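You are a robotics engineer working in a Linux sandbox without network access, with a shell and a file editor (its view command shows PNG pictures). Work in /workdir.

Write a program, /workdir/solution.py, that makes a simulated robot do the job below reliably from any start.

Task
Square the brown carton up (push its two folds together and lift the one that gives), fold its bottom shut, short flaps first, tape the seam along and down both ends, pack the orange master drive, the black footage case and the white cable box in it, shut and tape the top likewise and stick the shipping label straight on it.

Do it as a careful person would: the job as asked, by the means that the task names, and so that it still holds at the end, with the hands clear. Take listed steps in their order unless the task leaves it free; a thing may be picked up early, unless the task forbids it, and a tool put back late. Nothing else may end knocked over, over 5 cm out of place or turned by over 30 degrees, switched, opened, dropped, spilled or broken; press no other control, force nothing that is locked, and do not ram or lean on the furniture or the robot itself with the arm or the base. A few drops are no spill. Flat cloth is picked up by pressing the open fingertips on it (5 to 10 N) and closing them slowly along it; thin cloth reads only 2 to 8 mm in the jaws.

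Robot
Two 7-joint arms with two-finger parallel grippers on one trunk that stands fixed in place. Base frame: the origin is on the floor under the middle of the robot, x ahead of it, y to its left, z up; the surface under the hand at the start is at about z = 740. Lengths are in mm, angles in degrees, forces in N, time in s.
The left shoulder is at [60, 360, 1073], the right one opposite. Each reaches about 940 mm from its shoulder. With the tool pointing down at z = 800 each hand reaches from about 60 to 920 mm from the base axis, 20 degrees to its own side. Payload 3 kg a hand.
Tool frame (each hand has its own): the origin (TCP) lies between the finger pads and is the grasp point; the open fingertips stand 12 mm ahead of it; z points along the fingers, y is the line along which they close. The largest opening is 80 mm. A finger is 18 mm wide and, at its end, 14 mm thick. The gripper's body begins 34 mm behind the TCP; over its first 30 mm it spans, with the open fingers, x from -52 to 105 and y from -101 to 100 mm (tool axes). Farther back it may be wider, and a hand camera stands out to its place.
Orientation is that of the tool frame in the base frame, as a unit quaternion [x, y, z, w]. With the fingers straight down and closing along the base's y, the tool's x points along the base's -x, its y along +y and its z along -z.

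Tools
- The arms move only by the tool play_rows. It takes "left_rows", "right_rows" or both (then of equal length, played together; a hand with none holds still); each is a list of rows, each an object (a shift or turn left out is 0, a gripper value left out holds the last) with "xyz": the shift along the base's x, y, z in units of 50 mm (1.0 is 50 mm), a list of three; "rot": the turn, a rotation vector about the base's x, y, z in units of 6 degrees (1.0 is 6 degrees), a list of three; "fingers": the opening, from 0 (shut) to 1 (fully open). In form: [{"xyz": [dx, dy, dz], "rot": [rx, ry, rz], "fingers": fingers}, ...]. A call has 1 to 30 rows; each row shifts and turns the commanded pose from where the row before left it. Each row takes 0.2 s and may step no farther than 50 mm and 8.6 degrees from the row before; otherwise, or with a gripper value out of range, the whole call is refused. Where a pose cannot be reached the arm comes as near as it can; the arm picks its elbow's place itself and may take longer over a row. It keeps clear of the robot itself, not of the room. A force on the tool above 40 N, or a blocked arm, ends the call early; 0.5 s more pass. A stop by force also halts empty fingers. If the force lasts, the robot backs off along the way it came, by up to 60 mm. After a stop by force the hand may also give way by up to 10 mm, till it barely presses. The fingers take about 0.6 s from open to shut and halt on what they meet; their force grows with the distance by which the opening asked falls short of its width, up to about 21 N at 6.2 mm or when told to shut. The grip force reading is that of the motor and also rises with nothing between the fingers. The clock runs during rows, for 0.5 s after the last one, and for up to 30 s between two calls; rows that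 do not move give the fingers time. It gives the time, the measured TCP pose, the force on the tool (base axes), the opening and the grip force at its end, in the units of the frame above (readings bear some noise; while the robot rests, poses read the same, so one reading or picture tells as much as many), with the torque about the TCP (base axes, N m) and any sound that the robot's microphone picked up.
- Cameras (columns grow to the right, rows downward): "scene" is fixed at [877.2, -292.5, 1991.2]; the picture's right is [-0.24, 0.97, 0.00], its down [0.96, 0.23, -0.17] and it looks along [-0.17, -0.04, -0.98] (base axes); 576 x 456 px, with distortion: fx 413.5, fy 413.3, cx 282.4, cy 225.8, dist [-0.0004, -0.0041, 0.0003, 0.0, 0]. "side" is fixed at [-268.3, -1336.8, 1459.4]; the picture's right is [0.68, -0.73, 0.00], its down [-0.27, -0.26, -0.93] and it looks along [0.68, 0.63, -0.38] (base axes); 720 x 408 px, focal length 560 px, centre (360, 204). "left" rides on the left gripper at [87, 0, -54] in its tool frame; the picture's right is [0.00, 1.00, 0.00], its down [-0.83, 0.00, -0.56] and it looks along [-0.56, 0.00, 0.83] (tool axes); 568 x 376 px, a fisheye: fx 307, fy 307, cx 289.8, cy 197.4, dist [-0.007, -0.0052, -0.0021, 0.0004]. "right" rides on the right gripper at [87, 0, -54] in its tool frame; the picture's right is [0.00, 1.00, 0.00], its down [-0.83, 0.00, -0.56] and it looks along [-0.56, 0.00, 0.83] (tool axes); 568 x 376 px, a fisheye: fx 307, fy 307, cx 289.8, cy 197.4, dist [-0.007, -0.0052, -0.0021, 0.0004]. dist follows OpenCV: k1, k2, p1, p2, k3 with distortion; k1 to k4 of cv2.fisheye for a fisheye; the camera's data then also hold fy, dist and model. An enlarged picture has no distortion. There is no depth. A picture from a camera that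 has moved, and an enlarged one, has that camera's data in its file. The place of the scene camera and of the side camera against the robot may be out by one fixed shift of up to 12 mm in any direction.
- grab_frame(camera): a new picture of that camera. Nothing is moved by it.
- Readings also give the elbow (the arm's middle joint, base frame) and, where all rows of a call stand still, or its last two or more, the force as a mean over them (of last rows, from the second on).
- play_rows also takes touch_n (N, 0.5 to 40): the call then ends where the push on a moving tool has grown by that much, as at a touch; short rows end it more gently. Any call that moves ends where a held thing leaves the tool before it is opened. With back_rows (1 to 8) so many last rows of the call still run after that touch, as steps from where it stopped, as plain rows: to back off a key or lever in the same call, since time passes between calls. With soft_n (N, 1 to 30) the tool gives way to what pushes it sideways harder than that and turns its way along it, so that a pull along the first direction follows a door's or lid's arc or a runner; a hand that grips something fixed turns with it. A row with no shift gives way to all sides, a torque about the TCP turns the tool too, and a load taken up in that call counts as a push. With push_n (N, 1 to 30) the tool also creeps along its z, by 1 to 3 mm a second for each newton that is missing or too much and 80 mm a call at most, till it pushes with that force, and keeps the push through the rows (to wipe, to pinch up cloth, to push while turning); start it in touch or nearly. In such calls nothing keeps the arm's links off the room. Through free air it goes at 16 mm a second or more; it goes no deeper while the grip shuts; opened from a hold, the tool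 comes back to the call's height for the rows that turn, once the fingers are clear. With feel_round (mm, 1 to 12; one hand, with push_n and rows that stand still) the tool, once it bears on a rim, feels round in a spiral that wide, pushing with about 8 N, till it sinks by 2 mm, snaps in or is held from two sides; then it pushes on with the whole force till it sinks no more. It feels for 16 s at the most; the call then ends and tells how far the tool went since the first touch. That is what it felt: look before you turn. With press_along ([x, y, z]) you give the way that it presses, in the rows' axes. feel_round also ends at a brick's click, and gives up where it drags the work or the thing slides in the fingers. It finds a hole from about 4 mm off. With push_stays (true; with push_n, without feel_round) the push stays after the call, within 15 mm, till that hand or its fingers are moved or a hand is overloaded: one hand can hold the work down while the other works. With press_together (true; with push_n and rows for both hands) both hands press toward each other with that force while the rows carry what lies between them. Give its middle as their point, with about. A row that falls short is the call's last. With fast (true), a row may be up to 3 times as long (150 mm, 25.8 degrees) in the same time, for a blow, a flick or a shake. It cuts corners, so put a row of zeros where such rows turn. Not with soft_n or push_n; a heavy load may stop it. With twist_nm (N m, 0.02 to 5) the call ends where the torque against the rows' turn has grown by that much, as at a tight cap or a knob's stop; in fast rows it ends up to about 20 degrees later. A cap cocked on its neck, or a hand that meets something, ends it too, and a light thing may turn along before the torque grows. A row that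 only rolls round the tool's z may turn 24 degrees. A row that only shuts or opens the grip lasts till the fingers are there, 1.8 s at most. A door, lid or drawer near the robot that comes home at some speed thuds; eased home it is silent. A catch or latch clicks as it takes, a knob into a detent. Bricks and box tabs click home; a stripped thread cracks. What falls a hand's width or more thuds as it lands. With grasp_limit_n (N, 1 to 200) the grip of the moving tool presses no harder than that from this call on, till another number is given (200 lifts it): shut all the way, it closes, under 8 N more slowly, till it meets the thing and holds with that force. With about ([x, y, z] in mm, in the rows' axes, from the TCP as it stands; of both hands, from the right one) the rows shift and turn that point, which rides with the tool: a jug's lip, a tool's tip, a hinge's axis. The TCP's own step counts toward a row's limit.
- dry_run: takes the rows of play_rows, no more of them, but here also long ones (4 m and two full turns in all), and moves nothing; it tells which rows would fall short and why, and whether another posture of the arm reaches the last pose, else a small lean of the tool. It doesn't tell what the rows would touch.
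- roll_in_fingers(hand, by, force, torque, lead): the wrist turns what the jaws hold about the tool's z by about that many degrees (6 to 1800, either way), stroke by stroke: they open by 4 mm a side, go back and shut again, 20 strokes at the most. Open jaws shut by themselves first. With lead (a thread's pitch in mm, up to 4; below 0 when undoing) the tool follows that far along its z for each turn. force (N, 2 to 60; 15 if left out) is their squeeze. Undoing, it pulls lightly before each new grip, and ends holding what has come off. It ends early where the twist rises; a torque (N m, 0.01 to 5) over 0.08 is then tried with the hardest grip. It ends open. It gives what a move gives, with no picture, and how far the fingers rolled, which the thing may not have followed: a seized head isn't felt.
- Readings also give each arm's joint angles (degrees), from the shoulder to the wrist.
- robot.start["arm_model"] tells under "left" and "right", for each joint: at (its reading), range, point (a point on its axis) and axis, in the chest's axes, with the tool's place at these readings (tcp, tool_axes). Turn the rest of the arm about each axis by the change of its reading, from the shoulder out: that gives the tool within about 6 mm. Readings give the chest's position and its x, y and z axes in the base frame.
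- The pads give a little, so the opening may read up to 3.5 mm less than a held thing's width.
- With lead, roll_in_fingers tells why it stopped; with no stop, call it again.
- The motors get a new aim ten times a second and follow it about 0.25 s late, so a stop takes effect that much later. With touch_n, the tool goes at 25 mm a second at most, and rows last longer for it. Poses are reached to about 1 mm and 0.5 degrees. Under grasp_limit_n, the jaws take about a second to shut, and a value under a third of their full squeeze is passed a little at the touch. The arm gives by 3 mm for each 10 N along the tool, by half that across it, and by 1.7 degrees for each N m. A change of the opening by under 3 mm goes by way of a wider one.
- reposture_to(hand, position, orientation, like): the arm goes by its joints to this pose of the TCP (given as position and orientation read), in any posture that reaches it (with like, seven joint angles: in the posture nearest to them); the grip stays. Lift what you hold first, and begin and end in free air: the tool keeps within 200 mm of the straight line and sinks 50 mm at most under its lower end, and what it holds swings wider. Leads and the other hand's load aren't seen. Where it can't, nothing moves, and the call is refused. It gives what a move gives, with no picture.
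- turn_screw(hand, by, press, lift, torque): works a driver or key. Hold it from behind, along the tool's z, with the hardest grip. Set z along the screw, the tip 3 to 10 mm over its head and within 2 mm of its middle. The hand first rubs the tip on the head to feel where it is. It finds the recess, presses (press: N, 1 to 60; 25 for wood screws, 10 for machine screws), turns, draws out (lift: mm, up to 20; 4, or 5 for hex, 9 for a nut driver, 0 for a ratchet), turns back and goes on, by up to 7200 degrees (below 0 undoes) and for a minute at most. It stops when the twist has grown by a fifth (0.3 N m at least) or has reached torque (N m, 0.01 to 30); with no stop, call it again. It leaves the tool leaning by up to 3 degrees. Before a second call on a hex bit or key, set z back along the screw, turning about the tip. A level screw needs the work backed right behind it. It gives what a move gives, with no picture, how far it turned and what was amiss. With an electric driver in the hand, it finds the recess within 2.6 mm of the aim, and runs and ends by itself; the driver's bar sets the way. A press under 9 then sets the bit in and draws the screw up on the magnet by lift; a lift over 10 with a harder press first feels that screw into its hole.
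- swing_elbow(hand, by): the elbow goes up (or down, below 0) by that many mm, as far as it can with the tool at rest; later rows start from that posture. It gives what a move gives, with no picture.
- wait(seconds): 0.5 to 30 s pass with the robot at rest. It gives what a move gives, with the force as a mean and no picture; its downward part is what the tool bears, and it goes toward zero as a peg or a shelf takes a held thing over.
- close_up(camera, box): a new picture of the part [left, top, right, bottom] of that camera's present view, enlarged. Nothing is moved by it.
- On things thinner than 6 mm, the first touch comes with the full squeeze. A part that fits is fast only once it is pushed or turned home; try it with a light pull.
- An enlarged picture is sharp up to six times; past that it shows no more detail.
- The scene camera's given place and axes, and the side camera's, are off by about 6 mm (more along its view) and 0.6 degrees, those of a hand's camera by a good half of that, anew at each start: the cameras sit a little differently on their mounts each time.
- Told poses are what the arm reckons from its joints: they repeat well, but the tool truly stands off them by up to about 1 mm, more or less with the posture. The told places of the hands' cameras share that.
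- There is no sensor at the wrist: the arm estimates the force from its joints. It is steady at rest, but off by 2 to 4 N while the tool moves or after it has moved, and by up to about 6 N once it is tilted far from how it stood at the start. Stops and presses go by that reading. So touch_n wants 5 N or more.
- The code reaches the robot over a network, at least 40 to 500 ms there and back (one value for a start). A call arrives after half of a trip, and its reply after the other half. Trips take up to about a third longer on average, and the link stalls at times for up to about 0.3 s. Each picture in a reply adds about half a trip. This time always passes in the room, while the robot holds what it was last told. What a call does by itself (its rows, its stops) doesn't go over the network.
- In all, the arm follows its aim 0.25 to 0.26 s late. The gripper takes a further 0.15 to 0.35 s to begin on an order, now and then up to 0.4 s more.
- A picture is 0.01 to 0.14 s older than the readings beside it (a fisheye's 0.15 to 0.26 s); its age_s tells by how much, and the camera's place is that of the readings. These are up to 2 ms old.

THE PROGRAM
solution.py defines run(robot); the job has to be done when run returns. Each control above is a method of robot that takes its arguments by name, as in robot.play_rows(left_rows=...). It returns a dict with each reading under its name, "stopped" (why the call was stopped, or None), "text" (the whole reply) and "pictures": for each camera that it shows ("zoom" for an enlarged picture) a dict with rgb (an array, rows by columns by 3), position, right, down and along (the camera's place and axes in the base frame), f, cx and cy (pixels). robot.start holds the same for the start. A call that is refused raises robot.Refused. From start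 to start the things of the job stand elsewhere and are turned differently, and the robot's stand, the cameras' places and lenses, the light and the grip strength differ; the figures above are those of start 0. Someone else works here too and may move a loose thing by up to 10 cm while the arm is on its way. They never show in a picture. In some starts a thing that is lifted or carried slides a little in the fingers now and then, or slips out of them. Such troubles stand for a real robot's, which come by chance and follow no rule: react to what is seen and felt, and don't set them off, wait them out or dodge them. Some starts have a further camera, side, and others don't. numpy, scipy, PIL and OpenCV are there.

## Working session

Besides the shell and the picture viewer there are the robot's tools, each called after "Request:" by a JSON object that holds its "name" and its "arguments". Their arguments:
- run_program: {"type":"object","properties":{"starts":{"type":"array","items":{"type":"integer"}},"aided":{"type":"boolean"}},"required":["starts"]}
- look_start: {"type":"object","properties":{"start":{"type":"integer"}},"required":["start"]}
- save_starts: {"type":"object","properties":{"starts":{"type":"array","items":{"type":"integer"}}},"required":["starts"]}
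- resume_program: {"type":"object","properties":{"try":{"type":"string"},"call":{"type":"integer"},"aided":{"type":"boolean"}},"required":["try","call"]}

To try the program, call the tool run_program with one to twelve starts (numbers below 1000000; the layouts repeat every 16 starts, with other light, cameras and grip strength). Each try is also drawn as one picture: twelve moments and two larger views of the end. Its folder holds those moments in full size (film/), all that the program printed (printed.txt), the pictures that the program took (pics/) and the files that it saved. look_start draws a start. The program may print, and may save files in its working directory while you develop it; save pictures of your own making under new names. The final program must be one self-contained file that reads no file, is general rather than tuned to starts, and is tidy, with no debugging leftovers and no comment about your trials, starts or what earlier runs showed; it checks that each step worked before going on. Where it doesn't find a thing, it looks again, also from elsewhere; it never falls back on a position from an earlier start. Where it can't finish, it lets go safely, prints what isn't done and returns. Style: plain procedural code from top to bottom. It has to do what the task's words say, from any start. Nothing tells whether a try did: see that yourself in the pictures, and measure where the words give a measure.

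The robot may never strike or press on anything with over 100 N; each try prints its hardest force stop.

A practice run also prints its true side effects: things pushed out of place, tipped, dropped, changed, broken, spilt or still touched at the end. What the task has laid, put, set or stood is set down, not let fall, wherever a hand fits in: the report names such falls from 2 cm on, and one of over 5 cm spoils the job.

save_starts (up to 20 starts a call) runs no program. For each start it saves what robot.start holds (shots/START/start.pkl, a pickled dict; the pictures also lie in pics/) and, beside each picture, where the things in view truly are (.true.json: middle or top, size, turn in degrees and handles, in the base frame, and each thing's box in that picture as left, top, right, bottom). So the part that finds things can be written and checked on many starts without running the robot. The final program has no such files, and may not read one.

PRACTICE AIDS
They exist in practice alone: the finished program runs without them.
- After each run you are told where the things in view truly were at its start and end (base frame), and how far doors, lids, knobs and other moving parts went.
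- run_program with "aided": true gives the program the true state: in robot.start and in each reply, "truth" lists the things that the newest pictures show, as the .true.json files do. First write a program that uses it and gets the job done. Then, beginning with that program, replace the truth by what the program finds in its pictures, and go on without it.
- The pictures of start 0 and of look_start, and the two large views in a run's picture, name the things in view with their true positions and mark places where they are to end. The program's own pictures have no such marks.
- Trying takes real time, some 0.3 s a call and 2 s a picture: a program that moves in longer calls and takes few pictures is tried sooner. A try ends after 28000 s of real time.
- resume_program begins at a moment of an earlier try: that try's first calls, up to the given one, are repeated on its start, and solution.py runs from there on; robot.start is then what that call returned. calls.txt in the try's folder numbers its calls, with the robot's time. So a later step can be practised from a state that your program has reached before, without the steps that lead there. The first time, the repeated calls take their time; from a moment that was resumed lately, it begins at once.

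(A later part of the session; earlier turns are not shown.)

```bash
cd /workdir && cat src/c_vision.py src/d_find.py
```

```text
# ---------------------------------------------------------------- pictures

def project(view, points):
    """Picture coordinates of points in the base frame."""
    x, y, z = np.moveaxis((np.asarray(points, float) - view['position']) @ view['axes'], -1, 0)
    k = view.get('dist')
    if view.get('model') == 'fisheye':
        radius = np.hypot(x, y) + 1e-9
        angle = np.arctan2(radius, z)
        scale = angle * np.polyval([k[3], k[2], k[1], k[0], 1], angle ** 2) / radius
    elif k is not None:
        scale = np.polyval([k[4], k[1], k[0], 1], np.minimum((x * x + y * y) / z ** 2, 1.5)) / z
    else:
        scale = 1 / z
    return np.stack([view['cx'] + view['f'] * x * scale, view['cy'] + view.get('fy', view['f']) * y * scale], -1) - 0.5


def as_view(picture, correction=np.zeros(6)):
    """A picture with its camera's place and axes, shifted and turned by the correction."""
    axes = np.column_stack([picture['right'], picture['down'], picture['along']])
    turn = Rotation.from_rotvec(correction[3:], degrees=True).as_matrix()
    return dict(picture, position=picture['position'] + correction[:3], axes=turn @ axes)


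def tone(view, kind):
    """How saturated, warm, green and so on each pixel is. Ratios make contrasts independent of the light."""
    if kind == 'saturated':
        r, _, b = np.moveaxis(cv2.GaussianBlur(view['rgb'].astype(np.float32), (0, 0), 2), -1, 0)
        return (r - b) / (r + b + 2)
    r, g, b = np.moveaxis(np.log(view['rgb'].astype(np.float32) + 12), -1, 0)
    return {'warm': r - b, 'green': g - r, 'red': r - g, 'crimson': r - 2 * g + b, 'yellow': g - b,
            'bright': (r + b) / 2, 'dark': -g}[kind]


def sample(view, kind, points):
    """The picture's tone at points of the base frame."""
    return map_coordinates(tone(view, kind), project(view, points).T[::-1], order=1, mode='nearest').T


def region(view, corners):
    """Which pixels lie inside the corners' outline."""
    hull = cv2.convexHull(np.round(project(view, corners)).astype(np.int32))
    return cv2.fillConvexPoly(np.zeros(view['rgb'].shape[:2], np.uint8), hull, 1) > 0


def rectify(view, image, centre, rows, columns, reach, grain):
    """The image redrawn on a square of a plane, grain mm a pixel; NaN where the picture does not show it."""
    steps = np.arange(-round(reach / grain), round(reach / grain) + 1) * grain
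    points = centre + steps[:, None, None] * rows + steps[None, :, None] * columns
    pixels = project(view, points).astype(np.float32)
    return cv2.remap(image, pixels[..., 0], pixels[..., 1], cv2.INTER_LINEAR, borderValue=np.nan), points


def print_on(view, spot, height, reach):
    """The fine detail of a level square round the spot, a millimetre a pixel."""
    image, axes = cv2.GaussianBlur(tone(view, 'bright'), (0, 0), 1), rot(Z, spot[2])
    flat = np.nan_to_num(rectify(view, image, at(spot, height * Z), axes[:, 0], axes[:, 1], reach + 8, 1)[0], nan=image.mean())
    return (cv2.GaussianBlur(flat, (0, 0), 1.2) - cv2.GaussianBlur(flat, (0, 0), 3))[8:-8, 8:-8]


def likeness(name, view, spot, height, slack):
    """How well the print seen on a thing earlier matches the picture, at most slack mm from the spot."""
    pattern = state['prints'][name]
    shown = print_on(view, spot, height, len(pattern) // 2 + slack)
    return max(cv2.matchTemplate(cv2.resize(shown, None, fx=scale, fy=scale), pattern, cv2.TM_CCOEFF_NORMED).max()
               for scale in (0.92, 0.96, 1, 1.04, 1.08))


def find_patches(view, kind, patches, centre, reach, yaws=range(-90, 90, 6), allowed=None, grain=3):
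    """Spot and contrast of the best match for level rectangles (u, v, length, width) that stand out on all sides."""
    image = tone(view, kind)
    margin = np.abs(patches).max() + 5 * grain
    best = (None, -np.inf)
    for yaw in yaws:
        flat, points = rectify(view, image, centre, rot(Z, yaw) @ X, rot(Z, yaw) @ Y, reach + margin, grain)
        inner, outer = np.nan_to_num(flat, nan=image.min()), np.nan_to_num(flat, nan=np.median(image))
        contrasts = []
        for patch in np.array(patches) / grain:
            half = np.round(patch[2:] / 2).astype(int)
            for step, size in (((1, 0), (2 * half[1] - 1, 3)), ((0, 1), (3, 2 * half[0] - 1))):
                bands = cv2.blur(inner, size), cv2.blur(outer, size)
                for sign in (-1, 1):
                    inside, outside = (np.roll(band, -np.round(patch[:2] + sign * (half + gap) * step).astype(int), (0, 1))
                                       for band, gap in zip(bands, (-2, 3)))
                    contrasts.append(inside - outside)
        response = np.sort(np.reshape(contrasts, (-1, 4, *flat.shape)), 1)[:, :2].mean(1).min(0)
        response[np.linalg.norm(points - centre, axis=-1) > reach] = -9
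        if allowed:
            response[~allowed(points)] = -9
        index = np.unravel_index(response.argmax(), response.shape)
        if response[index] > best[1]:
            best = (vec(*points[index][:2], yaw), float(response[index]))
    return best


def outline(view, corners):
    """Points along the edges of the corners' outline in the picture, with each edge's outward normal and length."""
    pixels = project(view, corners)
    hull = pixels[cv2.convexHull(pixels.astype(np.float32), returnPoints=False)[:, 0]]
    edges = np.roll(hull, -1, 0) - hull
    lengths = np.linalg.norm(edges, axis=1) + 1e-9
    return hull[:, None] + edges[:, None] * np.linspace(0.06, 0.94, 24)[:, None], edges[:, ::-1] * (1, -1) / lengths[:, None], lengths


def outline_contrast(view, image, parts, offset, creases):
    """Inner less outer tone along the parts' common outline; with creases, the steps of tone along all their outlines."""
    outlines = [outline(view, part) for part in parts]
    total = weight = 1e-9
    for points, normals, lengths in outlines:
        inner, outer = (map_coordinates(image, (points + s * offset * normals[:, None]).T[::-1], order=1, mode='nearest').T
                        for s in (-1, 1))
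        shown = np.ones(inner.shape)
        for others, outward, _ in outlines:
            if others is not points and not creases:
                beyond = (points + normals[:, None]) @ outward.T - np.sum(others[:, 0] * outward, 1)
                shown *= np.clip(beyond.max(-1) / 2, 0, 1)
        contrasts = np.sum((inner - outer) * shown, 1) / (shown.sum(1) + 1e-9)
        total += np.tanh(2 * (np.abs(contrasts) if creases else contrasts)) / 2 @ (lengths * shown.mean(1))
        weight += lengths @ shown.mean(1)
    return total / weight


def fit_outline(view, kind, shape, guesses, blurs=(8, 4, 1.5), creases=False):
    """Moves the spot, and the shape's own further values, until the shape's outlines lie on edges of the picture.

    Gives the values and the mean contrast along the outlines.
    """
    image, guesses = tone(view, kind), np.atleast_2d(guesses).astype(float)
    values = guesses[0]
    corners = shape(*values[3:])[0]
    per_mm = view['f'] / np.linalg.norm(at(values, corners.mean(0)) - view['position'])
    units = np.ones(len(values))
    units[2:] = np.degrees(2 / np.ptp(corners[:, :2], axis=0).max())

    def misfit(trial, blurred, offset):
        return -outline_contrast(view, blurred, [at(trial, part) for part in shape(*trial[3:])], offset, creases)

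    for blur in blurs:
        blurred = cv2.GaussianBlur(image, (0, 0), 0.7 * blur * per_mm)
        offset = max(blur * per_mm, 1)
        values = min(guesses, key=lambda guess: misfit(guess, blurred, offset))
        simplex = np.vstack([values, values + np.diag(units) * blur])
        result = minimize(misfit, values, (blurred, offset), 'Nelder-Mead',
                          options={'initial_simplex': simplex, 'xatol': 0.05, 'fatol': 1e-4})
        guesses = [result.x]
    dbg_fit(view, shape, result.x, -result.fun)  #D
    return result.x, -result.fun


def find_fingers(view, position, rotation):
    """Where the upper face of the shut fingertips shows in the picture, or None."""
    grain = 0.4
    flat, points = rectify(view, view['rgb'].min(2).astype(np.float32), position + rotation @ FINGER_FACE,
                           rotation[:, 2], rotation[:, 1], 64, grain)
    template = np.zeros((111, 151), np.float32)
    finger = np.array([(8.2, 9), (13.4, 9), (13.4, -8), (24.5, -25), (24.5, -28), (19.6, -28), (8.2, -10.5)])
    for s in (-1, 1):
        cv2.fillPoly(template, [np.round((finger * (s, 1) / grain + (75, 70)) * 16).astype(np.int32)], 1, shift=4)
    match = cv2.matchTemplate(np.nan_to_num(flat), cv2.GaussianBlur(template, (0, 0), 1), cv2.TM_CCOEFF_NORMED)
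    _, best, _, (column, row) = cv2.minMaxLoc(match)
    return project(view, points[row + 70, column + 75]) if best > 0.5 else None


def camera_correction(sightings):
    """The shift and turn of the camera that best explain (picture, point, pixel) sightings."""
    def residuals(correction):
        misses = [(project(as_view(picture, correction), point) - pixel)
                  * np.linalg.norm(point - picture['position']) / picture['f'] for picture, point, pixel in sightings]
        return np.r_[np.ravel(misses) / 0.6, correction[:3] / 8, correction[3:] / 0.8]

    return least_squares(residuals, np.zeros(6), loss='soft_l1', f_scale=2).x


# ---------------------------------------------------------------- finding things

def camera_view(camera, picture):
    calibrated = camera == state['overview'] and (camera == 'scene' or is_parked(camera))
    return dict(as_view(picture, state['correction'] * calibrated), camera=camera, picture=picture)


def look(camera=None):
    """The camera's picture, or else the overview, of things as they have been since the last move."""
    camera = camera or state['overview']
    if camera not in state['views']:
        state['views'][camera] = camera_view(camera, call('grab_frame', camera=camera)['pictures'][camera])
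    return state['views'][camera]


def look_closer(view, point, radius):
    """An enlarged picture, from the view's camera, of what lies within the radius of the point."""
    size = vec(*view['rgb'].shape[1::-1])
    half = size / 2 * min(1, 2 * view['f'] * radius / np.linalg.norm(point - view['position']) / size.min())
    middle = np.clip(project(view, point), half, size - half)
    reply = call('close_up', camera=view['camera'], box=[int(v) for v in (*(middle - half), *(middle + half))])
    return camera_view(view['camera'], reply['pictures']['zoom'])


def looks(name, place):
    """Pictures in which to seek a thing until it is found: the overview, then a hand's from both sides of the place."""
    park()
    yield look()
    hand = 'left' if place[1] > -100 else 'right'
    for side in (-90, 90):
        dbg('   LOOK AGAIN', name)  #D
        above = vec(min(place[0], 600), place[1] + side, 1130), rot(Y, 20) @ DOWN
        move(gate(hand), {hand: above}, step=49, grip=80, may_stop=True)
        yield look(hand)
    raise Unfinished(f'the {name} is not to be seen')


def remember(name, spot, parts):
    """Keeps the scene camera's picture of a thing that has been found."""
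    park()
    state['seen'][name] = look('scene'), at(spot, np.vstack(parts))


def check_unmoved(name):
    """Raises if mat has come bare where the thing was last seen."""
    before, corners = state['seen'][name]
    old, new = tone(before, 'green'), tone(look('scene'), 'green')
    mat = np.percentile(old[region(before, at(state['mat'], block(*MAT_SIZE, MAT)))], 75)
    bared = region(before, corners) & (old < mat - 0.4) & (new > mat - 0.12)
    dbg_bared(cv2.erode(bared.astype(np.uint8), np.ones((2, 2))).sum())  #D
    require(cv2.erode(bared.astype(np.uint8), np.ones((2, 2))).sum() < 25, f'the {name} was moved meanwhile')


def find_mat():
    place = vec(600, -200, MAT)
    for view in looks('packing mat', place):
        spot, contrast = find_patches(view, 'green', [(0, 0, *MAT_SIZE)], place, 400, range(-12, 13, 2), grain=8)
        if contrast > 0.06:
            state['mat'] = fit_outline(view, 'green', lambda: [rim_points((0, 0, 0), *MAT_SIZE)], spot, (8, 4))[0]
            return


def calibrate():
    """Shows the overview's camera a hand's fingertips in several places, and corrects the camera's pose."""
    hand, middle = ('right', state['mat'][1]) if state['overview'] == 'scene' else ('left', -130)
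    view, s, sightings = look(), SIDE[hand], []
    halfway, level = (rot(X, -s * lean) @ rot(Z, 90 * s) @ DOWN for lean in (40, 80))
    move(gate(hand), {hand: (vec(450, 450 * s, 1120), halfway)}, step=49, grip=0)
    for x, y, z in ((500, 120, 1050), (680, 120, 900), (680, -120, 1050), (500, -120, 880), (590, 0, 860), (590, 0, 1080)):
        go(hand, (vec(x, middle + s * y, z), level), step=49, may_stop=True)
        position, rotation = measured(hand)
        picture = look_closer(view, position, 80)['picture']
        pixel = find_fingers(as_view(picture), position, rotation)
        if pixel is not None:
            sightings.append((picture, position + rotation @ FINGER_FACE, pixel))
    require(len(sightings) >= 4, 'the camera does not show the fingers')
    state['correction'] = camera_correction(sightings)
    dbg('correction', len(sightings), fm(state['correction'], 2))  #D


def find_label():
    place = at(state['mat'], (90, 310, LABEL_Z))
    for view in looks('label', place):
        spot, contrast = find_patches(view, 'bright', [(0, 0, *LABEL_SIZE)], place, 130, range(-40, 41, 5))
        if contrast > 0.35:
            view = look_closer(view, at(spot, LABEL_Z * Z), 100)
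            state['label'] = fit_outline(view, 'bright', lambda: [block(*LABEL_SIZE, LABEL_Z)], spot, (4, 1.5))[0]
            state['prints']['label'] = print_on(view, state['label'], LABEL_Z, 31)
            return park()


def gun_shape():
    hub = [ROLL + (37 * cos(angle), 37 * sin(angle), GUN_Z + 24) for angle in range(0, 360, 20)]
    return [HANDLE + block(131, 24, GUN_Z - 13, GUN_Z + 9), np.array(hub)]


def gun_parts():
    """The handle, the roll, and the roller with the tape that runs to it."""
    def drum(centre, radius):
        return [centre + (radius * cos(angle), radius * sin(angle), z) for angle in range(0, 360, 20) for z in (-24, 24)]

    return HANDLE + block(131, 24, -14, 11), drum(ROLL, ROLL_RADIUS), drum(ROLLER, ROLLER_RADIUS) + drum(ROLL + (38, 37, 0), 1)


def gun_axes(stance):
    return rot(Y, -stance[1]) @ rot(X, stance[0])


def gun_points(stance, points):
    """Where points of the gun are, in its spot's axes, as it lies that way."""
    return np.asarray(points) @ gun_axes(stance).T + (MAT - np.min(np.vstack(gun_parts()) @ gun_axes(stance)[2])) * Z


def fit_gun(view, handle, stances):
    """Fits the gun's outline in each stance, from where its handle shows. Gives the best contrast, spot and stance."""
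    def merit(fit):
        redness = sample(view, 'crimson', at(fit[1], gun_points(fit[2], HANDLE + np.outer(range(-60, 61, 4), X))))
        return fit[0] * np.mean(redness > np.median(redness) / 2)

    fits, sight = [], at(handle, GUN_Z * Z) - view['position']
    for stance, turn in product(stances, (0, 180)):
        parts, middle = [gun_points(stance, part) for part in gun_parts()], gun_points(stance, HANDLE)
        place = view['position'] + sight * (middle[2] - view['position'][2]) / sight[2]
        guesses = [(*at((*place[:2], yaw), (x, y, 0) - middle)[:2], yaw)
                   for yaw in handle[2] + turn + np.arange(-32, 33, 8) for x in range(-30, 31, 15) for y in (-10, 0, 10)]
        spot, contrast = fit_outline(view, 'red', lambda: parts, guesses, (8, 3))
        if stance not in PROPPED or clearance(at(spot, [middle, *parts[0]]), [carton_block(state['carton'])]) < 15:
            fits.append((contrast, spot, stance))
    if len(stances) > 1 or max(f[0] for f in fits) < .25: dbg(f"[{D['n']}] gun", *(f'{s[0]}/{s[1]}:{fm(v)} c{merit((c, v, s)):.2f}' for c, v, s in sorted(fits, key=merit)[:-4:-1]), dbg_true('red tape gun'))  #D
    return max(fits, key=merit)


def find_gun():
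    """Finds the tape gun, and tells which way up it lies."""
    dropped = 'tape gun' in state['lifted']
    place = at(state['mat'], (0, -280, GUN_Z))
    for view in looks('tape gun', place):
        handle, contrast = find_patches(view, 'crimson', [(0, 0, 131, 27)], place, 560 if dropped else 330,
                                        allowed=lambda points: on_table(points) | on_table(points + 180 * X))
        dbg_low('handle', contrast, 0.45)  #D
        if contrast > 0.25:
            view = look_closer(view, at(handle, GUN_Z * Z), 240 if dropped else 200)
            contrast, spot, stance = fit_gun(view, handle, STANCES if dropped else [READY])
            if contrast > 0.17:
                if stance == READY:
                    spot = fit_outline(view, 'red', gun_shape, spot, (3, 1.5))[0]
                state['gun'] = vec(*spot[:2], wrap(spot[2]))
                remember('tape gun', spot, gun_shape())
                return stance


def on_table(points):
    return np.abs(within(state['mat'], points)[..., 0] - 100) < MAT_SIZE[0] / 2 + 110


def ground(spot):
    """Height of what an item lies on: the mat, the table, or the edge between them."""
    inside = np.min(np.divide(MAT_SIZE, 2) - np.abs(within(state['mat'], (*spot[:2], 0))[:2]))
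    return np.interp(inside, (-45, 15), (TABLE, MAT))


def item_top(name, spot):
    return ground(spot) + ITEMS[name]['size'][2]


def search_item(name, view, place, reach):
    """Rough spot and contrast of an item. One with a sticker shows as two patches, unless it has fallen on its face."""
    def allowed(points):
        free = on_table(points) & (np.abs(within(state['label'], points)[..., :2] - (26, 0)).max(-1) > 70)
        if 'carton' in state['seen']:
            hidden = region(view, state['seen']['carton'][1])
            free &= ~map_coordinates(hidden, project(view, points).T[::-1], order=0).T
        return free

    item = ITEMS[name]
    (length, width, height), sticker = item['size'], item['sticker']
    whole, ends = [(0, 0, length, width)], [(s * (length + sticker) / 4, 0, (length - sticker) / 2, width) for s in (-1, 1)]
    for patches in [whole] if not sticker else [ends, whole] if name in state['lifted'] else [ends]:
        spot, contrast = find_patches(view, item['tone'], patches, place + (height - 4) * Z, reach, allowed=allowed)
        if contrast > 0.28:
            break
    return spot, contrast


def fit_item(name, view, spot):
    item, base = ITEMS[name], ground(spot)
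    length, width, height = item['size']
    if item['sticker']:
        parts = [np.vstack([block(length, width, base + 4, base + height - 4), block(length - 8, width - 8, base, base + height)])]
    else:
        parts = [block(length, width, base, base + height), block(length, width, base + height)]
    return fit_outline(view, item['tone'], lambda: parts, spot, (5, 2.5, 1), creases=not item['sticker'])[0]


def find_items():
    """Finds the items that are still to be packed: where they last lay, or else anywhere on the left."""
    place = at(state['mat'], (0, 330, MAT))
    for name, last in state['items'].items():
        for view in looks(name, place):
            spot, contrast = (None, 0) if last is None else search_item(name, view, at(last, MAT * Z), 25)
            if contrast < 0.3:
                spot, contrast = search_item(name, view, place, 480)
            if contrast > 0.2:
                view = look_closer(view, at(spot, (MAT + 12) * Z), 100)
                spot = state['items'][name] = fit_item(name, view, spot)
                state['prints'][name] = print_on(view, spot, item_top(name, spot), 20)
                dbg_item(name, spot, contrast)  #D
                break
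    park()


def flat_shape():
    return [block(*FLAT_SIZE, MAT + 1, MAT + 12)]


def lying_shape(skew):
    """The opened carton on a long wall, its short walls that far off their usual lean; the spot is the lower wall's."""
    floor = block(2 * HALF_LONG + CARD, FLAT_SIZE[1], MAT + 1)
    return [np.vstack([floor, floor + vec(cos(LYING_ANGLE + skew), 0, sin(LYING_ANGLE + skew)) * 2 * HALF_SHORT + 5 * Z])]


def flap_point(side, half, crease, angle, radius, gap):
    """A point off the outer face of a flap that is folded in by the angle, and that face's normal."""
    normal = vec(0, side * cos(angle), sin(angle))
    return vec(0, side * (half - radius * sin(angle)), crease + radius * cos(angle)) + normal * (CARD + gap), normal


def standing_shape(middle, short=0, long=0):
    """The carton with its walls' middle at that height and its upper flaps folded in by these angles."""
    def flap(side, half, crease, angle, width):
        return np.array([flap_point(side, half + CARD / 2, middle + crease, angle, radius, -gap * CARD)[0] + x * width / 2 * X
                         for radius in (0, FLAP) for gap in (0.5, 1.5) for x in (-1, 1)])

    parts = [block(2 * (HALF_LONG + CARD) - 1, 2 * (HALF_SHORT + CARD) - 1, MAT + 1, middle + SHORT_CREASE + 1)]
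    parts += [flap(s, HALF_SHORT, LONG_CREASE, long, 2 * HALF_LONG - 5) for s in (-1, 1)]
    parts += [flap(s, HALF_LONG, SHORT_CREASE, short, 2 * HALF_SHORT - 7)[:, [1, 0, 2]] for s in (-1, 1)]
    if short == long:
        parts = [np.vstack(parts)]
    return lambda skew: [part + np.outer(part[:, 1] * sin(skew), X) for part in parts]


def upended_shape(skew):
    """The carton on a short wall, its open top toward the robot."""
    return [block(2 * LONG_CREASE + FLAP, 2 * (HALF_SHORT + CARD), MAT + 1, 2 * ON_SHORT_WALL - MAT) - FLAP / 2 * X
            + np.outer(np.repeat((-1, 1), 4), HALF_LONG * sin(skew) * Y)]


def find_flat_carton():
    """Finds the flat carton; its x runs from the upper short wall to the upper long one, as the slots between the flaps tell."""
    place = at(state['mat'], (MAT + 10) * Z)
    for view in looks('flat carton', place):
        spot, contrast = find_patches(view, 'warm', [(0, 0, *FLAT_SIZE)], place, 300, range(-90, 90, 3), grain=6)
        if contrast > 0.2:
            view = look_closer(view, at(spot, MAT * Z), 270)
            spot = fit_outline(view, 'warm', flat_shape, spot, (8, 4, 2))[0]
            u, v = np.meshgrid(HALF_LONG - HALF_SHORT + np.arange(-12, 13), np.r_[-125:-60:3, 62:125:3])
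            profiles = [sample(view, 'dark', at(spot, np.dstack([s * u, v, np.full_like(u, MAT + 11)]))).mean(0) for s in (-1, 1)]
            turned = np.argmax([profile.max() - np.median(profile) for profile in profiles])
            state['carton'] = vec(*spot[:2], wrap(spot[2] + 90 + 180 * turned) - 90)
            dbg('flat', state['carton'])  #D
            return remember('carton', spot, flat_shape())


def find_carton(*shapes):
    """Finds the carton near where it was left. Tells whether it is more like the first of the shapes than like the others."""
    place, offsets = at(state['carton'], ON_FLAPS * Z), range(-100, 101, 25)
    guesses = [(*state['carton'] + (x, y, yaw), 0) for x in offsets for y in offsets for yaw in (0, -12, 12, -24, 24)]
    for view in looks('carton', place):
        view = look_closer(view, place, 260)
        fits = [fit_outline(view, 'warm', shape, guesses, (12, 5, 1.5)) for shape in shapes]
        best = np.argmax([contrast for _, contrast in fits])
        fit, contrast = fits[best]
        dbg_carton(view, shapes[best], fit, [contrast for _, contrast in fits])  #D
        if contrast > 0.14:
            state.update(carton=fit[:3], skew=fit[3])
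            remember('carton', fit, shapes[best](fit[3]))
            return best == 0


def tape_contrast(view, places, along):
    """How much warmer, or brighter with glare, the seam shows at each of these places than the card on both sides."""
    patch = np.array([u * along + v * Y for u in range(-4, 5, 2) for v in range(-6, 7, 2)])
    patches = at(lengthwise(), [[place + y * Y + patch for y in (-46, 0, 46)] for place in places])
    tones = [np.median(sample(view, kind, patches), axis=-1) for kind in ('warm', 'bright')]
    return np.max([np.min(values[:, 1:2] - values[:, ::2], axis=1) for values in tones], axis=0)


def seam_places(top):
    return [vec(x, 11, top) for x in range(-110, 111, 5)]


# ---------------------------------------------------------------- room to work

def fixtures():
    """The label feeder and the tape gun as blocks, each (spot, length, width, top)."""
    def part(spot, offset, *size):
        return (vec(*at(spot, offset)[:2], spot[2]), *size)

    label, gun = state['label'], state['gun']
    return [(label, *LABEL_SIZE, LABEL_Z), part(label, 26 * X, 120, 120, LABEL_Z),
            part(gun, HANDLE, 140, 24, GUN_Z + 13), part(gun, ROLLER + (-25, 12, 0), 75, 50, GUN_Z + 24),
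            *(part(gun, ROLL, 108 * cos(angle), 108 * sin(angle), GUN_Z + 24) for angle in (15, 35, 55, 75))]


def item_blocks(without=None):
    return [(spot, *ITEMS[name]['size'][:2], MAT + ITEMS[name]['size'][2])
            for name, spot in state['items'].items() if name != without]


def obstacles(without=None):
    return fixtures() + item_blocks(without)


def clearance(points, blocks):
    """The least distance of the points from the blocks; below zero if one lies inside."""
    least = np.inf
    for spot, length, width, top in blocks:
        outside = np.abs(within(spot, points)) - (length / 2, width / 2, top)
        least = min(least, np.min(np.linalg.norm(np.maximum(outside, 0), axis=-1) + np.minimum(outside.max(-1), 0)))
    return least


def hand_points(pose, width):
    """Points on the outside of a hand whose fingers are that far apart."""
    points = [(x, s * (width / 2 + y), z) for x in (-10, 10) for s in (-1, 1) for y, z in ((0, 12), (14, 12), (25, -25))]
    points += [(s * x, y, z) for s in (-1, 1) for y in range(-100, 101, 20) for x, z in ((20, -34), (30, -108))]
    points += [(x, y, z) for y in (-15, 15) for x, z in ((-52, -40), (60, -60), (99, -46), (112, -62))]
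    points += [(r * cos(angle), r * sin(angle), z) for r, z in ((55, -150), (110, -190)) for angle in range(0, 360, 30)]
    return pose[0] + np.array(points) @ pose[1].T


def rim_points(spot, length, width):
    """Points round the foot of a rectangle."""
    along = np.linspace(-0.5, 0.5, 17)
    return at(spot, [(u * length, v * width, MAT) for u in along for v in along if max(abs(u), abs(v)) == 0.5])
```

```bash
cd /workdir && cat src/e_carton.py src/z_run.py
```

```text
# ---------------------------------------------------------------- squaring the carton up

def work_spot():
    """Where on the mat both arms reach the carton well, its seam pointing at the right shoulder."""
    x, y = state['mat'][:2]
    x, y = np.clip(595, x - 85, x + 70), np.clip(-270, y - 20, y + 25)
    return vec(x, y, bearing('right', (x, y)))


def taping_spot(middle):
    """Where the level tape gun passes the right shoulder, and the hand that holds it is above the table or off its edge."""
    x = np.clip(590, state['mat'][0] - 85, state['mat'][0] + (95 if middle == ON_FLAPS else -35))
    return vec(x, np.interp(x, (460, 610), (-335, -260)), np.interp(x, (560, 610), (22, 10)))


def lengthwise():
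    """The carton's spot with x along its long walls, away from the robot."""
    return vec(*state['carton'][:2], wrap(state['carton'][2], 180))


def crosswise():
    """The carton's spot with x along its short walls, away from the robot."""
    return vec(*state['carton'][:2], wrap(state['carton'][2] + 90, 180))


def flat_route():
    """Spots on the flat carton's way to where both hands have room at its folds: first off its neighbours, then round."""
    def room(spot):
        hands = fold_hands(spot + (0, 0, 90), 1.6, -7)
        points = np.vstack([hand_points(hands['left'], 0), hand_points(hands['right'], 20), rim_points(spot, *FLAT_SIZE)])
        return min(clearance(points, fixtures()), 5), min(clearance(points, item_blocks()), 6)

    start, mat = state['carton'], state['mat']
    offset = np.r_[within(mat, (*start[:2], 0))[:2] + 20, start[2] + 90 - mat[2]]
    if np.all(np.abs(offset) < (40, 35, 6)) and min(room(start)) > 2:
        return [start]
    end = max((vec(*at(mat, (x, y, 0))[:2], mat[2] - 90) for x in (-25, -40, -10) for y in (-15, -25, -5, -35)), key=room)
    if np.all(np.abs(end - start) < 4):
        return [start]
    middle = vec((start[0] + end[0]) / 2, mat[1] - 14 if abs(end[2] - start[2]) > 10 else end[1], start[2])
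    return [start, *np.linspace(middle, end, 9)]


def drag_flat_carton(route):
    """Presses the flat carton with both hands and slides it along the route."""
    line = rot(Z, -(route[0][2] + route[-1][2]) / 2) @ Y

    def hands(spot, heights):
        yaw = (spot[2] - (route[0][2] + route[-1][2]) / 2) / 2
        return {hand: by_tips(at(spot, 105 * s * line + heights[hand] * Z), rot(Z, yaw) @ rot(X, -12 * s) @ rot(Z, -90 * s) @ DOWN)
                for hand, s in SIDE.items()}

    heights = dict.fromkeys(SIDE, MAT + 22)
    move(gate(*SIDE), raised(hands(route[0], heights), 200), raised(hands(route[0], heights), 30), grip=20)
    check_unmoved('carton')
    move(hands(route[0], heights), step=10)
    for hand in SIDE:
        require(touch(hand, -22 * Z), 'the flat carton was not felt')
        heights[hand] = measured(hand)[0][2] - 14
    move(*(hands(spot, heights) for spot in route), step=12)
    note('dragged')  #D
    move(raised(hands(route[-1], heights), 200))


def fold_hands(spot, angle, squeeze, slide=0, tip=1.6, lean=8, press=0):
    """The hands on the two folds, with the lower short wall raised to the angle and the lower long wall to tip."""
    hinge = vec(-25, HALF_SHORT - HALF_LONG + slide, MAT)
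    left = hinge + 2 * HALF_LONG * vec(0, cos(tip), sin(tip)) + (0, -squeeze, -1.8)
    right = hinge + (2 * HALF_SHORT - press) * vec(0, -cos(angle), sin(angle)) + (0, squeeze, 3.6)
    stop, hook = rot(X, -lean) @ rot(Z, -90) @ DOWN, rot(X, 10.4 + tip) @ DOWN
    return {'left': pose_at(spot, left - stop @ (-9, 0, 11), stop),
            'right': pose_at(spot, right - hook @ (0, -10, 8), hook)}


def open_carton():
    """Pushes the two folds together, lifts the one that gives, and bends the corners past square so that they stay."""
    spot = crosswise()
    hands, slide = partial(fold_hands, spot), state['mat'][1] - 110 - spot[1]
    beside = hands(1.6, -7)
    move(gate(*SIDE), raised(beside, 200), raised(beside, 40), grip={'left': 0, 'right': 20})
    check_unmoved('carton')
    move(raised(beside, 5), step=10)
    move(beside, step=0.6)
    note('beside')  #D
    move(hands(1.6, 0), hands(2, 8), step=1.5)
    note('pushed')  #D
    move(*(hands(*stage) for stage in ((4, 8), (6, 7), (10, 5), (16, 3), (25, 1.5), (40, 0.5, 0, 2), (55, 0.5, 0, 2.6))), step=5)
    note('55')  #D
    free = force('right')[2]
    stages = ((56, 4, 12), (62, 8, 25), (72, 13, 36), (82, 17, 44), (88, 17, 45))
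    move(*(hands(angle, 0.5, slide, tip, lean) for angle, tip, lean in stages), step=7, turn=3)
    move(hands(88, 0.5, slide, 16, 43, 1), step=1.5)
    note('88')  #D
    upright = force('right')[2] - free > 3
    shift('left', 15 * Y, step=2, may_stop=True)
    shift('left', vec(-40, 60, 200))
    require(upright, 'the carton did not open')
    bends = ((95, 1), (108, 0.5), (120, 0), (130, 0), (115, 0), (100, 0), (85, 0), (100, 0), (115, 0), (130, 0))
    returns = [(angle, -1) for angle in range(118, 60, -12)]
    go('right', *(hands(angle, 0, slide, 0, press=press)['right'] for angle, press in bends), step=7)
    note('130')  #D
    go('right', *(hands(angle, 0, slide, 0, press=press)['right'] for angle, press in returns), step=8)
    shift('right', vec(0, -30, 10), step=5)
    shift('right', 120 * Z)
    state['carton'] = vec(*at(spot, (0, HALF_SHORT + slide, 0))[:2], state['carton'][2])


def square_up():
    for _ in range(6):
        find_label()
        find_gun()
        find_items()
        find_flat_carton()
        route = flat_route()
        fold = (*at(route[-1], (-FLAT_SIZE[0] / 2 - 14, -25, 0))[:2], route[-1][2])
        needed = [(spot, *FLAT_SIZE, MAT + 13) for spot in route[1:]] + [(fold, 26, 30, MAT + 13)]
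        if items_on(needed):
            move_item_aside(items_on(needed)[0], needed, [(route[0], *FLAT_SIZE, MAT + 13)])
        elif len(route) > 1:
            drag_flat_carton(route)
        else:
            open_carton()
            find_carton(lying_shape)
            return require(state['skew'] > -20, 'the carton fell flat again')
    raise Unfinished('the flat carton could not be laid ready')


# ---------------------------------------------------------------- turning the carton

def roll(start, end, half_gap, heights, pitch, hold, angle=90):
    """Squeezes the carton between both hands and turns it forward by the angle while it goes from spot to spot.

    heights are those of the walls' middle before, during and after; hold is where the hands bear on the walls.
    """
    def hands(part, height, gap):
        turn, spot, poses = rot(Y, angle * part), start + (end - start) * part, {}
        for hand, s in SIDE.items():
            # A carton that is turned to the left needs a flatter left hand, or the forearm cannot twist far enough.
            lean = np.interp(spot[2], (8, 18), (65, 77)) if hand == 'left' and angle and half_gap == HALF_SHORT else 65
            rotation = rot(Y, pitch) @ rot(X, -lean * s) @ rot(Z, 90 * s) @ DOWN
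            position = hold + s * (half_gap + CARD + gap) * Y - rotation @ (9, 0, 12)
            poses[hand] = pose_at(spot, height * Z + turn @ position, turn @ rotation)
        return poses

    (before, during, after), lift = heights, 25 if angle else 0
    if is_parked('left'):
        outside = hands(0, 1060, 120)
        move(gate(*SIDE), step=49, grip=80)
        reposture('left', outside['left'], (25, 35, 10, 100, 90, 45, 5))
        reposture('right', outside['right'], (-12, 30, -17, 110, 60, 92, -10))
        check_unmoved('carton')
    move(hands(0, before + 60, 45), hands(0, before, 35), hands(0, before, 30), step=25)
    free = force('left') - force('right')
    note('beside', q=True)  #D
    move(hands(0, before, 10), step=10)
    move(hands(0, before, -3.5), step=3)
    state['begun'].add('roll')
    note('squeezed')  #D
    move(hands(0, before + lift, -3.5), hands(0.25, during, -3.5), hands(0.5, during, -3.5), hands(0.75, during, -3.5),
         hands(1, after + lift, -3.5), hands(1, after + lift / 4, -3.5), step=12, turn=4)
    note('rolled', q=True)  #D
    held = (force('left') - force('right') - free)[1] > 4
    move(hands(1, after, -3.5), hands(1, after, 8), step=3)
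    move(hands(1, after + 55, 14), hands(0.5, after + 70, 50), step=20)
    state['carton'] = vec(*end[:2], state['carton'][2] + end[2] - start[2])
    require(held, 'the carton slipped from between the hands')


def leave_sideways():
    """Takes both hands from the carton's sides up past its flaps."""
    move({hand: (vec(*state['aim'][hand][0][:2], 1050) + (-90, 50 * s, 0), state['aim'][hand][1]) for hand, s in SIDE.items()},
         may_stop=True)


def shove_carton(middle, target):
    """Slides the shut carton to the target spot between both hands."""
    park()
    roll(lengthwise(), target, HALF_SHORT, (middle, middle + 2, middle), 12, 33 * Z, angle=0)
    leave_sideways()


def stand_bottom_up():
    standing, again = standing_shape(ON_FLAPS), 'roll' in state['begun']
    if find_carton(lying_shape, standing) if again else find_carton(lying_shape):
        start = vec(*at(state['carton'], HALF_SHORT * cos(LYING_ANGLE + state['skew']) * X)[:2], crosswise()[2])
        roll(start, work_spot(), HALF_LONG, (ON_LONG_WALL - 2, 930, ON_FLAPS), -45, vec(-2, 0, 32))
        leave_sideways()
        require(find_carton(standing, lying_shape), 'the carton does not stand')


def turn_over():
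    """Rolls the carton forward onto a short wall, and from there onto its taped bottom."""
    def bottom_is_up():
        dbg(f'   face {np.median(tape_contrast(look(), seam_places(ON_FLAPS + LONG_CREASE), X)):.2f}')  #D
        return np.median(tape_contrast(look(), seam_places(ON_FLAPS + LONG_CREASE), X)) > 0.05

    state['carton'], spot = lengthwise(), work_spot()
    spot[1] = min(spot[1], state['mat'][1] + 5)
    standing, again = standing_shape(ON_BOTTOM), 'roll' in state['begun']
    if find_carton(standing, upended_shape) if again else find_carton(standing):
        if again and not bottom_is_up():
            return
        roll(lengthwise(), spot * (1, 1, 0) + (25, 0, 0), HALF_SHORT, (ON_FLAPS, 945, ON_SHORT_WALL), -45, vec(-2, 0, 2))
    roll(lengthwise(), spot, HALF_SHORT, (ON_SHORT_WALL, 895, ON_BOTTOM), -62, vec(-33, 0, 1))
    leave_sideways()
    require(find_carton(standing, upended_shape) and not bottom_is_up(), 'the carton is not open at the top')


def slide_carton(middle, target):
    """Pinches an upright long flap and leads the carton to the target spot."""
    start = vec(*state['carton'][:2], wrap(state['carton'][2] + 35, 180) - 35)
    edge = middle + LONG_CREASE + FLAP

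    def pinch(spot, height):
        return pose_at(spot, (0, -HALF_SHORT - CARD / 2, edge + height), DOWN)

    move(gate('right'), {'right': pinch(start, 60)}, step=49, grip=50)
    check_unmoved('carton')
    go('right', pinch(start, -20), step=15)
    fingers(0, 'right')
    note('pinched', 'r')  #D
    require(1 < opening('right') < 8, 'the flap is not between the fingers')
    go('right', *(pinch(spot, -19) for spot in np.linspace(start, target, 9)), step=12, turn=5)
    note('slid', 'r')  #D
    fingers(50, 'right')
    go('right', pinch(target, 60))
    state['carton'] = np.array(target)


# ---------------------------------------------------------------- folding

def fold_short_flaps(middle):
    """Folds both short flaps in at once, and on past level by closing the fingers, so that they stay down."""
    spot = crosswise()

    def hands(angle, radius, gap=-2):
        poses = {}
        for hand, s in SIDE.items():
            rotation = rot(X, -15 * s) @ DOWN
            point, normal = flap_point(s, HALF_LONG, middle + SHORT_CREASE, angle, radius, gap)
            corner = min((rotation @ (0, -s * y, 12) for y in (40, 54)), key=normal.dot)
            poses[hand] = pose_at(spot, point + 29 * X - corner, rotation)
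        return poses

    move(gate(*SIDE), raised(hands(0, 62, 20), 90), step=49, grip=80)
    check_unmoved('carton')
    move(hands(0, 62, 15), step=20)
    move(*(hands(angle, 62) for angle in (0, 20, 40, 60, 74)), step=8)
    for _ in range(2):
        move(*(hands(angle, 50) for angle in (90, 110, 125)), step=8)
        fingers(15, *SIDE, may_stop=True)
        note('bent')  #D
        fingers(80, *SIDE, may_stop=True)
        move(*(hands(angle, 50, 0) for angle in (110, 90, 72)), step=8, grip=80)
    move(raised(hands(72, 50, 0), 110), step=20)


def fold_long_flaps(middle):
    """Folds both long flaps shut at once, a few times over to weaken their creases."""
    spot = lengthwise()

    def hands(angle, radius=62, gap=-3):
        poses = {}
        for hand, s in SIDE.items():
            rotation = rot(X, -30 * s) @ rot(Z, -90 * s) @ DOWN
            point, normal = flap_point(s, HALF_SHORT, middle + LONG_CREASE, angle, radius, gap)
            poses[hand] = pose_at(spot, *by_tips(point + normal * 9 * abs(normal @ rotation[:, 0]), rotation))
        return poses

    move(gate(*SIDE), raised(hands(0, gap=30), 90), step=49, grip=80)
    check_unmoved('carton')
    move(hands(0, gap=20), step=20)
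    move(hands(0, 65), hands(20, 65), step=5)
    note('20')  #D
    for _ in range(3):
        move(*(hands(angle) for angle in (40, 60, 75, 90)), step=7)
        if _ == 2: note('90')  #D
        move(*(hands(angle, gap=0) for angle in (75, 60, 40)), step=10)
    move(raised(hands(20, gap=30), 60))


def fold_shut(middle):
    all_up, short_in, all_in = standing_shape(middle), standing_shape(middle, 90), standing_shape(middle, 90, SPRUNG_ANGLE)
    across = work_spot() - (0, 0, 90)
    find_carton(all_up, short_in)
    if not near(state['carton'], across, 50, 15):
        slide_carton(middle, across)
        find_carton(all_up, short_in)
    fold_short_flaps(middle)
    require(find_carton(short_in, all_up), 'the short flaps did not stay down')
    slide_carton(middle, taping_spot(middle))
    find_carton(short_in)
    fold_long_flaps(middle)
    require(find_carton(all_in, short_in), 'the long flaps did not stay folded')

# ---------------------------------------------------------------- the job

def look_round():
    """Finds the mat and calibrates the overview. The right hand's camera stands in for a scene camera that looks from the side."""
    state['overview'] = 'scene' if state['robot'].start['pictures']['scene']['along'][2] < -sin(55) else 'right'
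    park()
    find_mat()
    calibrate()
    park()
    find_mat()


STEPS = [
    ('look round', look_round),
    ('square the carton up', square_up),
    ('stand the carton bottom up', stand_bottom_up),
    ('fold the bottom shut', fold_shut, ON_FLAPS),
    ('tape the bottom', tape_seam, ON_FLAPS),
    ('turn the carton over', turn_over),
    *((f'pack the {name}', pack_item, name) for name in ITEMS),
    ('fold the top shut', fold_shut, ON_BOTTOM),
    ('tape the top', tape_seam, ON_BOTTOM),
    ('stick the label on', stick_label),
]


def succeeds(name, step, *arguments):
    try:
        step(*arguments)
    except (Unfinished, state['robot'].Refused) as trouble:
        print(f'An attempt to {name} failed: {trouble}')
        dbg_crash('RETRY')  #D
        return False
    except Exception:  #D
        dbg_crash('CRASH')  #D
        raise  #D
    return True


def run(robot):
    state.update(robot=robot, reply=robot.start, heard='', correction=np.zeros(6), items=dict.fromkeys(ITEMS),
                 views={}, seen={}, prints={}, held={}, lifted=set(), doubted=np.zeros(3), greyness=0)
    state['aim'] = {hand: measured(hand) for hand in SIDE}
    for number, step in enumerate(STEPS):
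        if not dbg_step(number, step[0]): continue  #D
        failures, state['begun'] = 0, set()
        while not succeeds(*step):
            failures += 1
            if not succeeds('let go', let_go) or failures == 6:
                print('Not done: ' + '; '.join(name for name, *_ in STEPS[number:]))
                return
    print('Done: the carton is packed, taped and labelled.')
```

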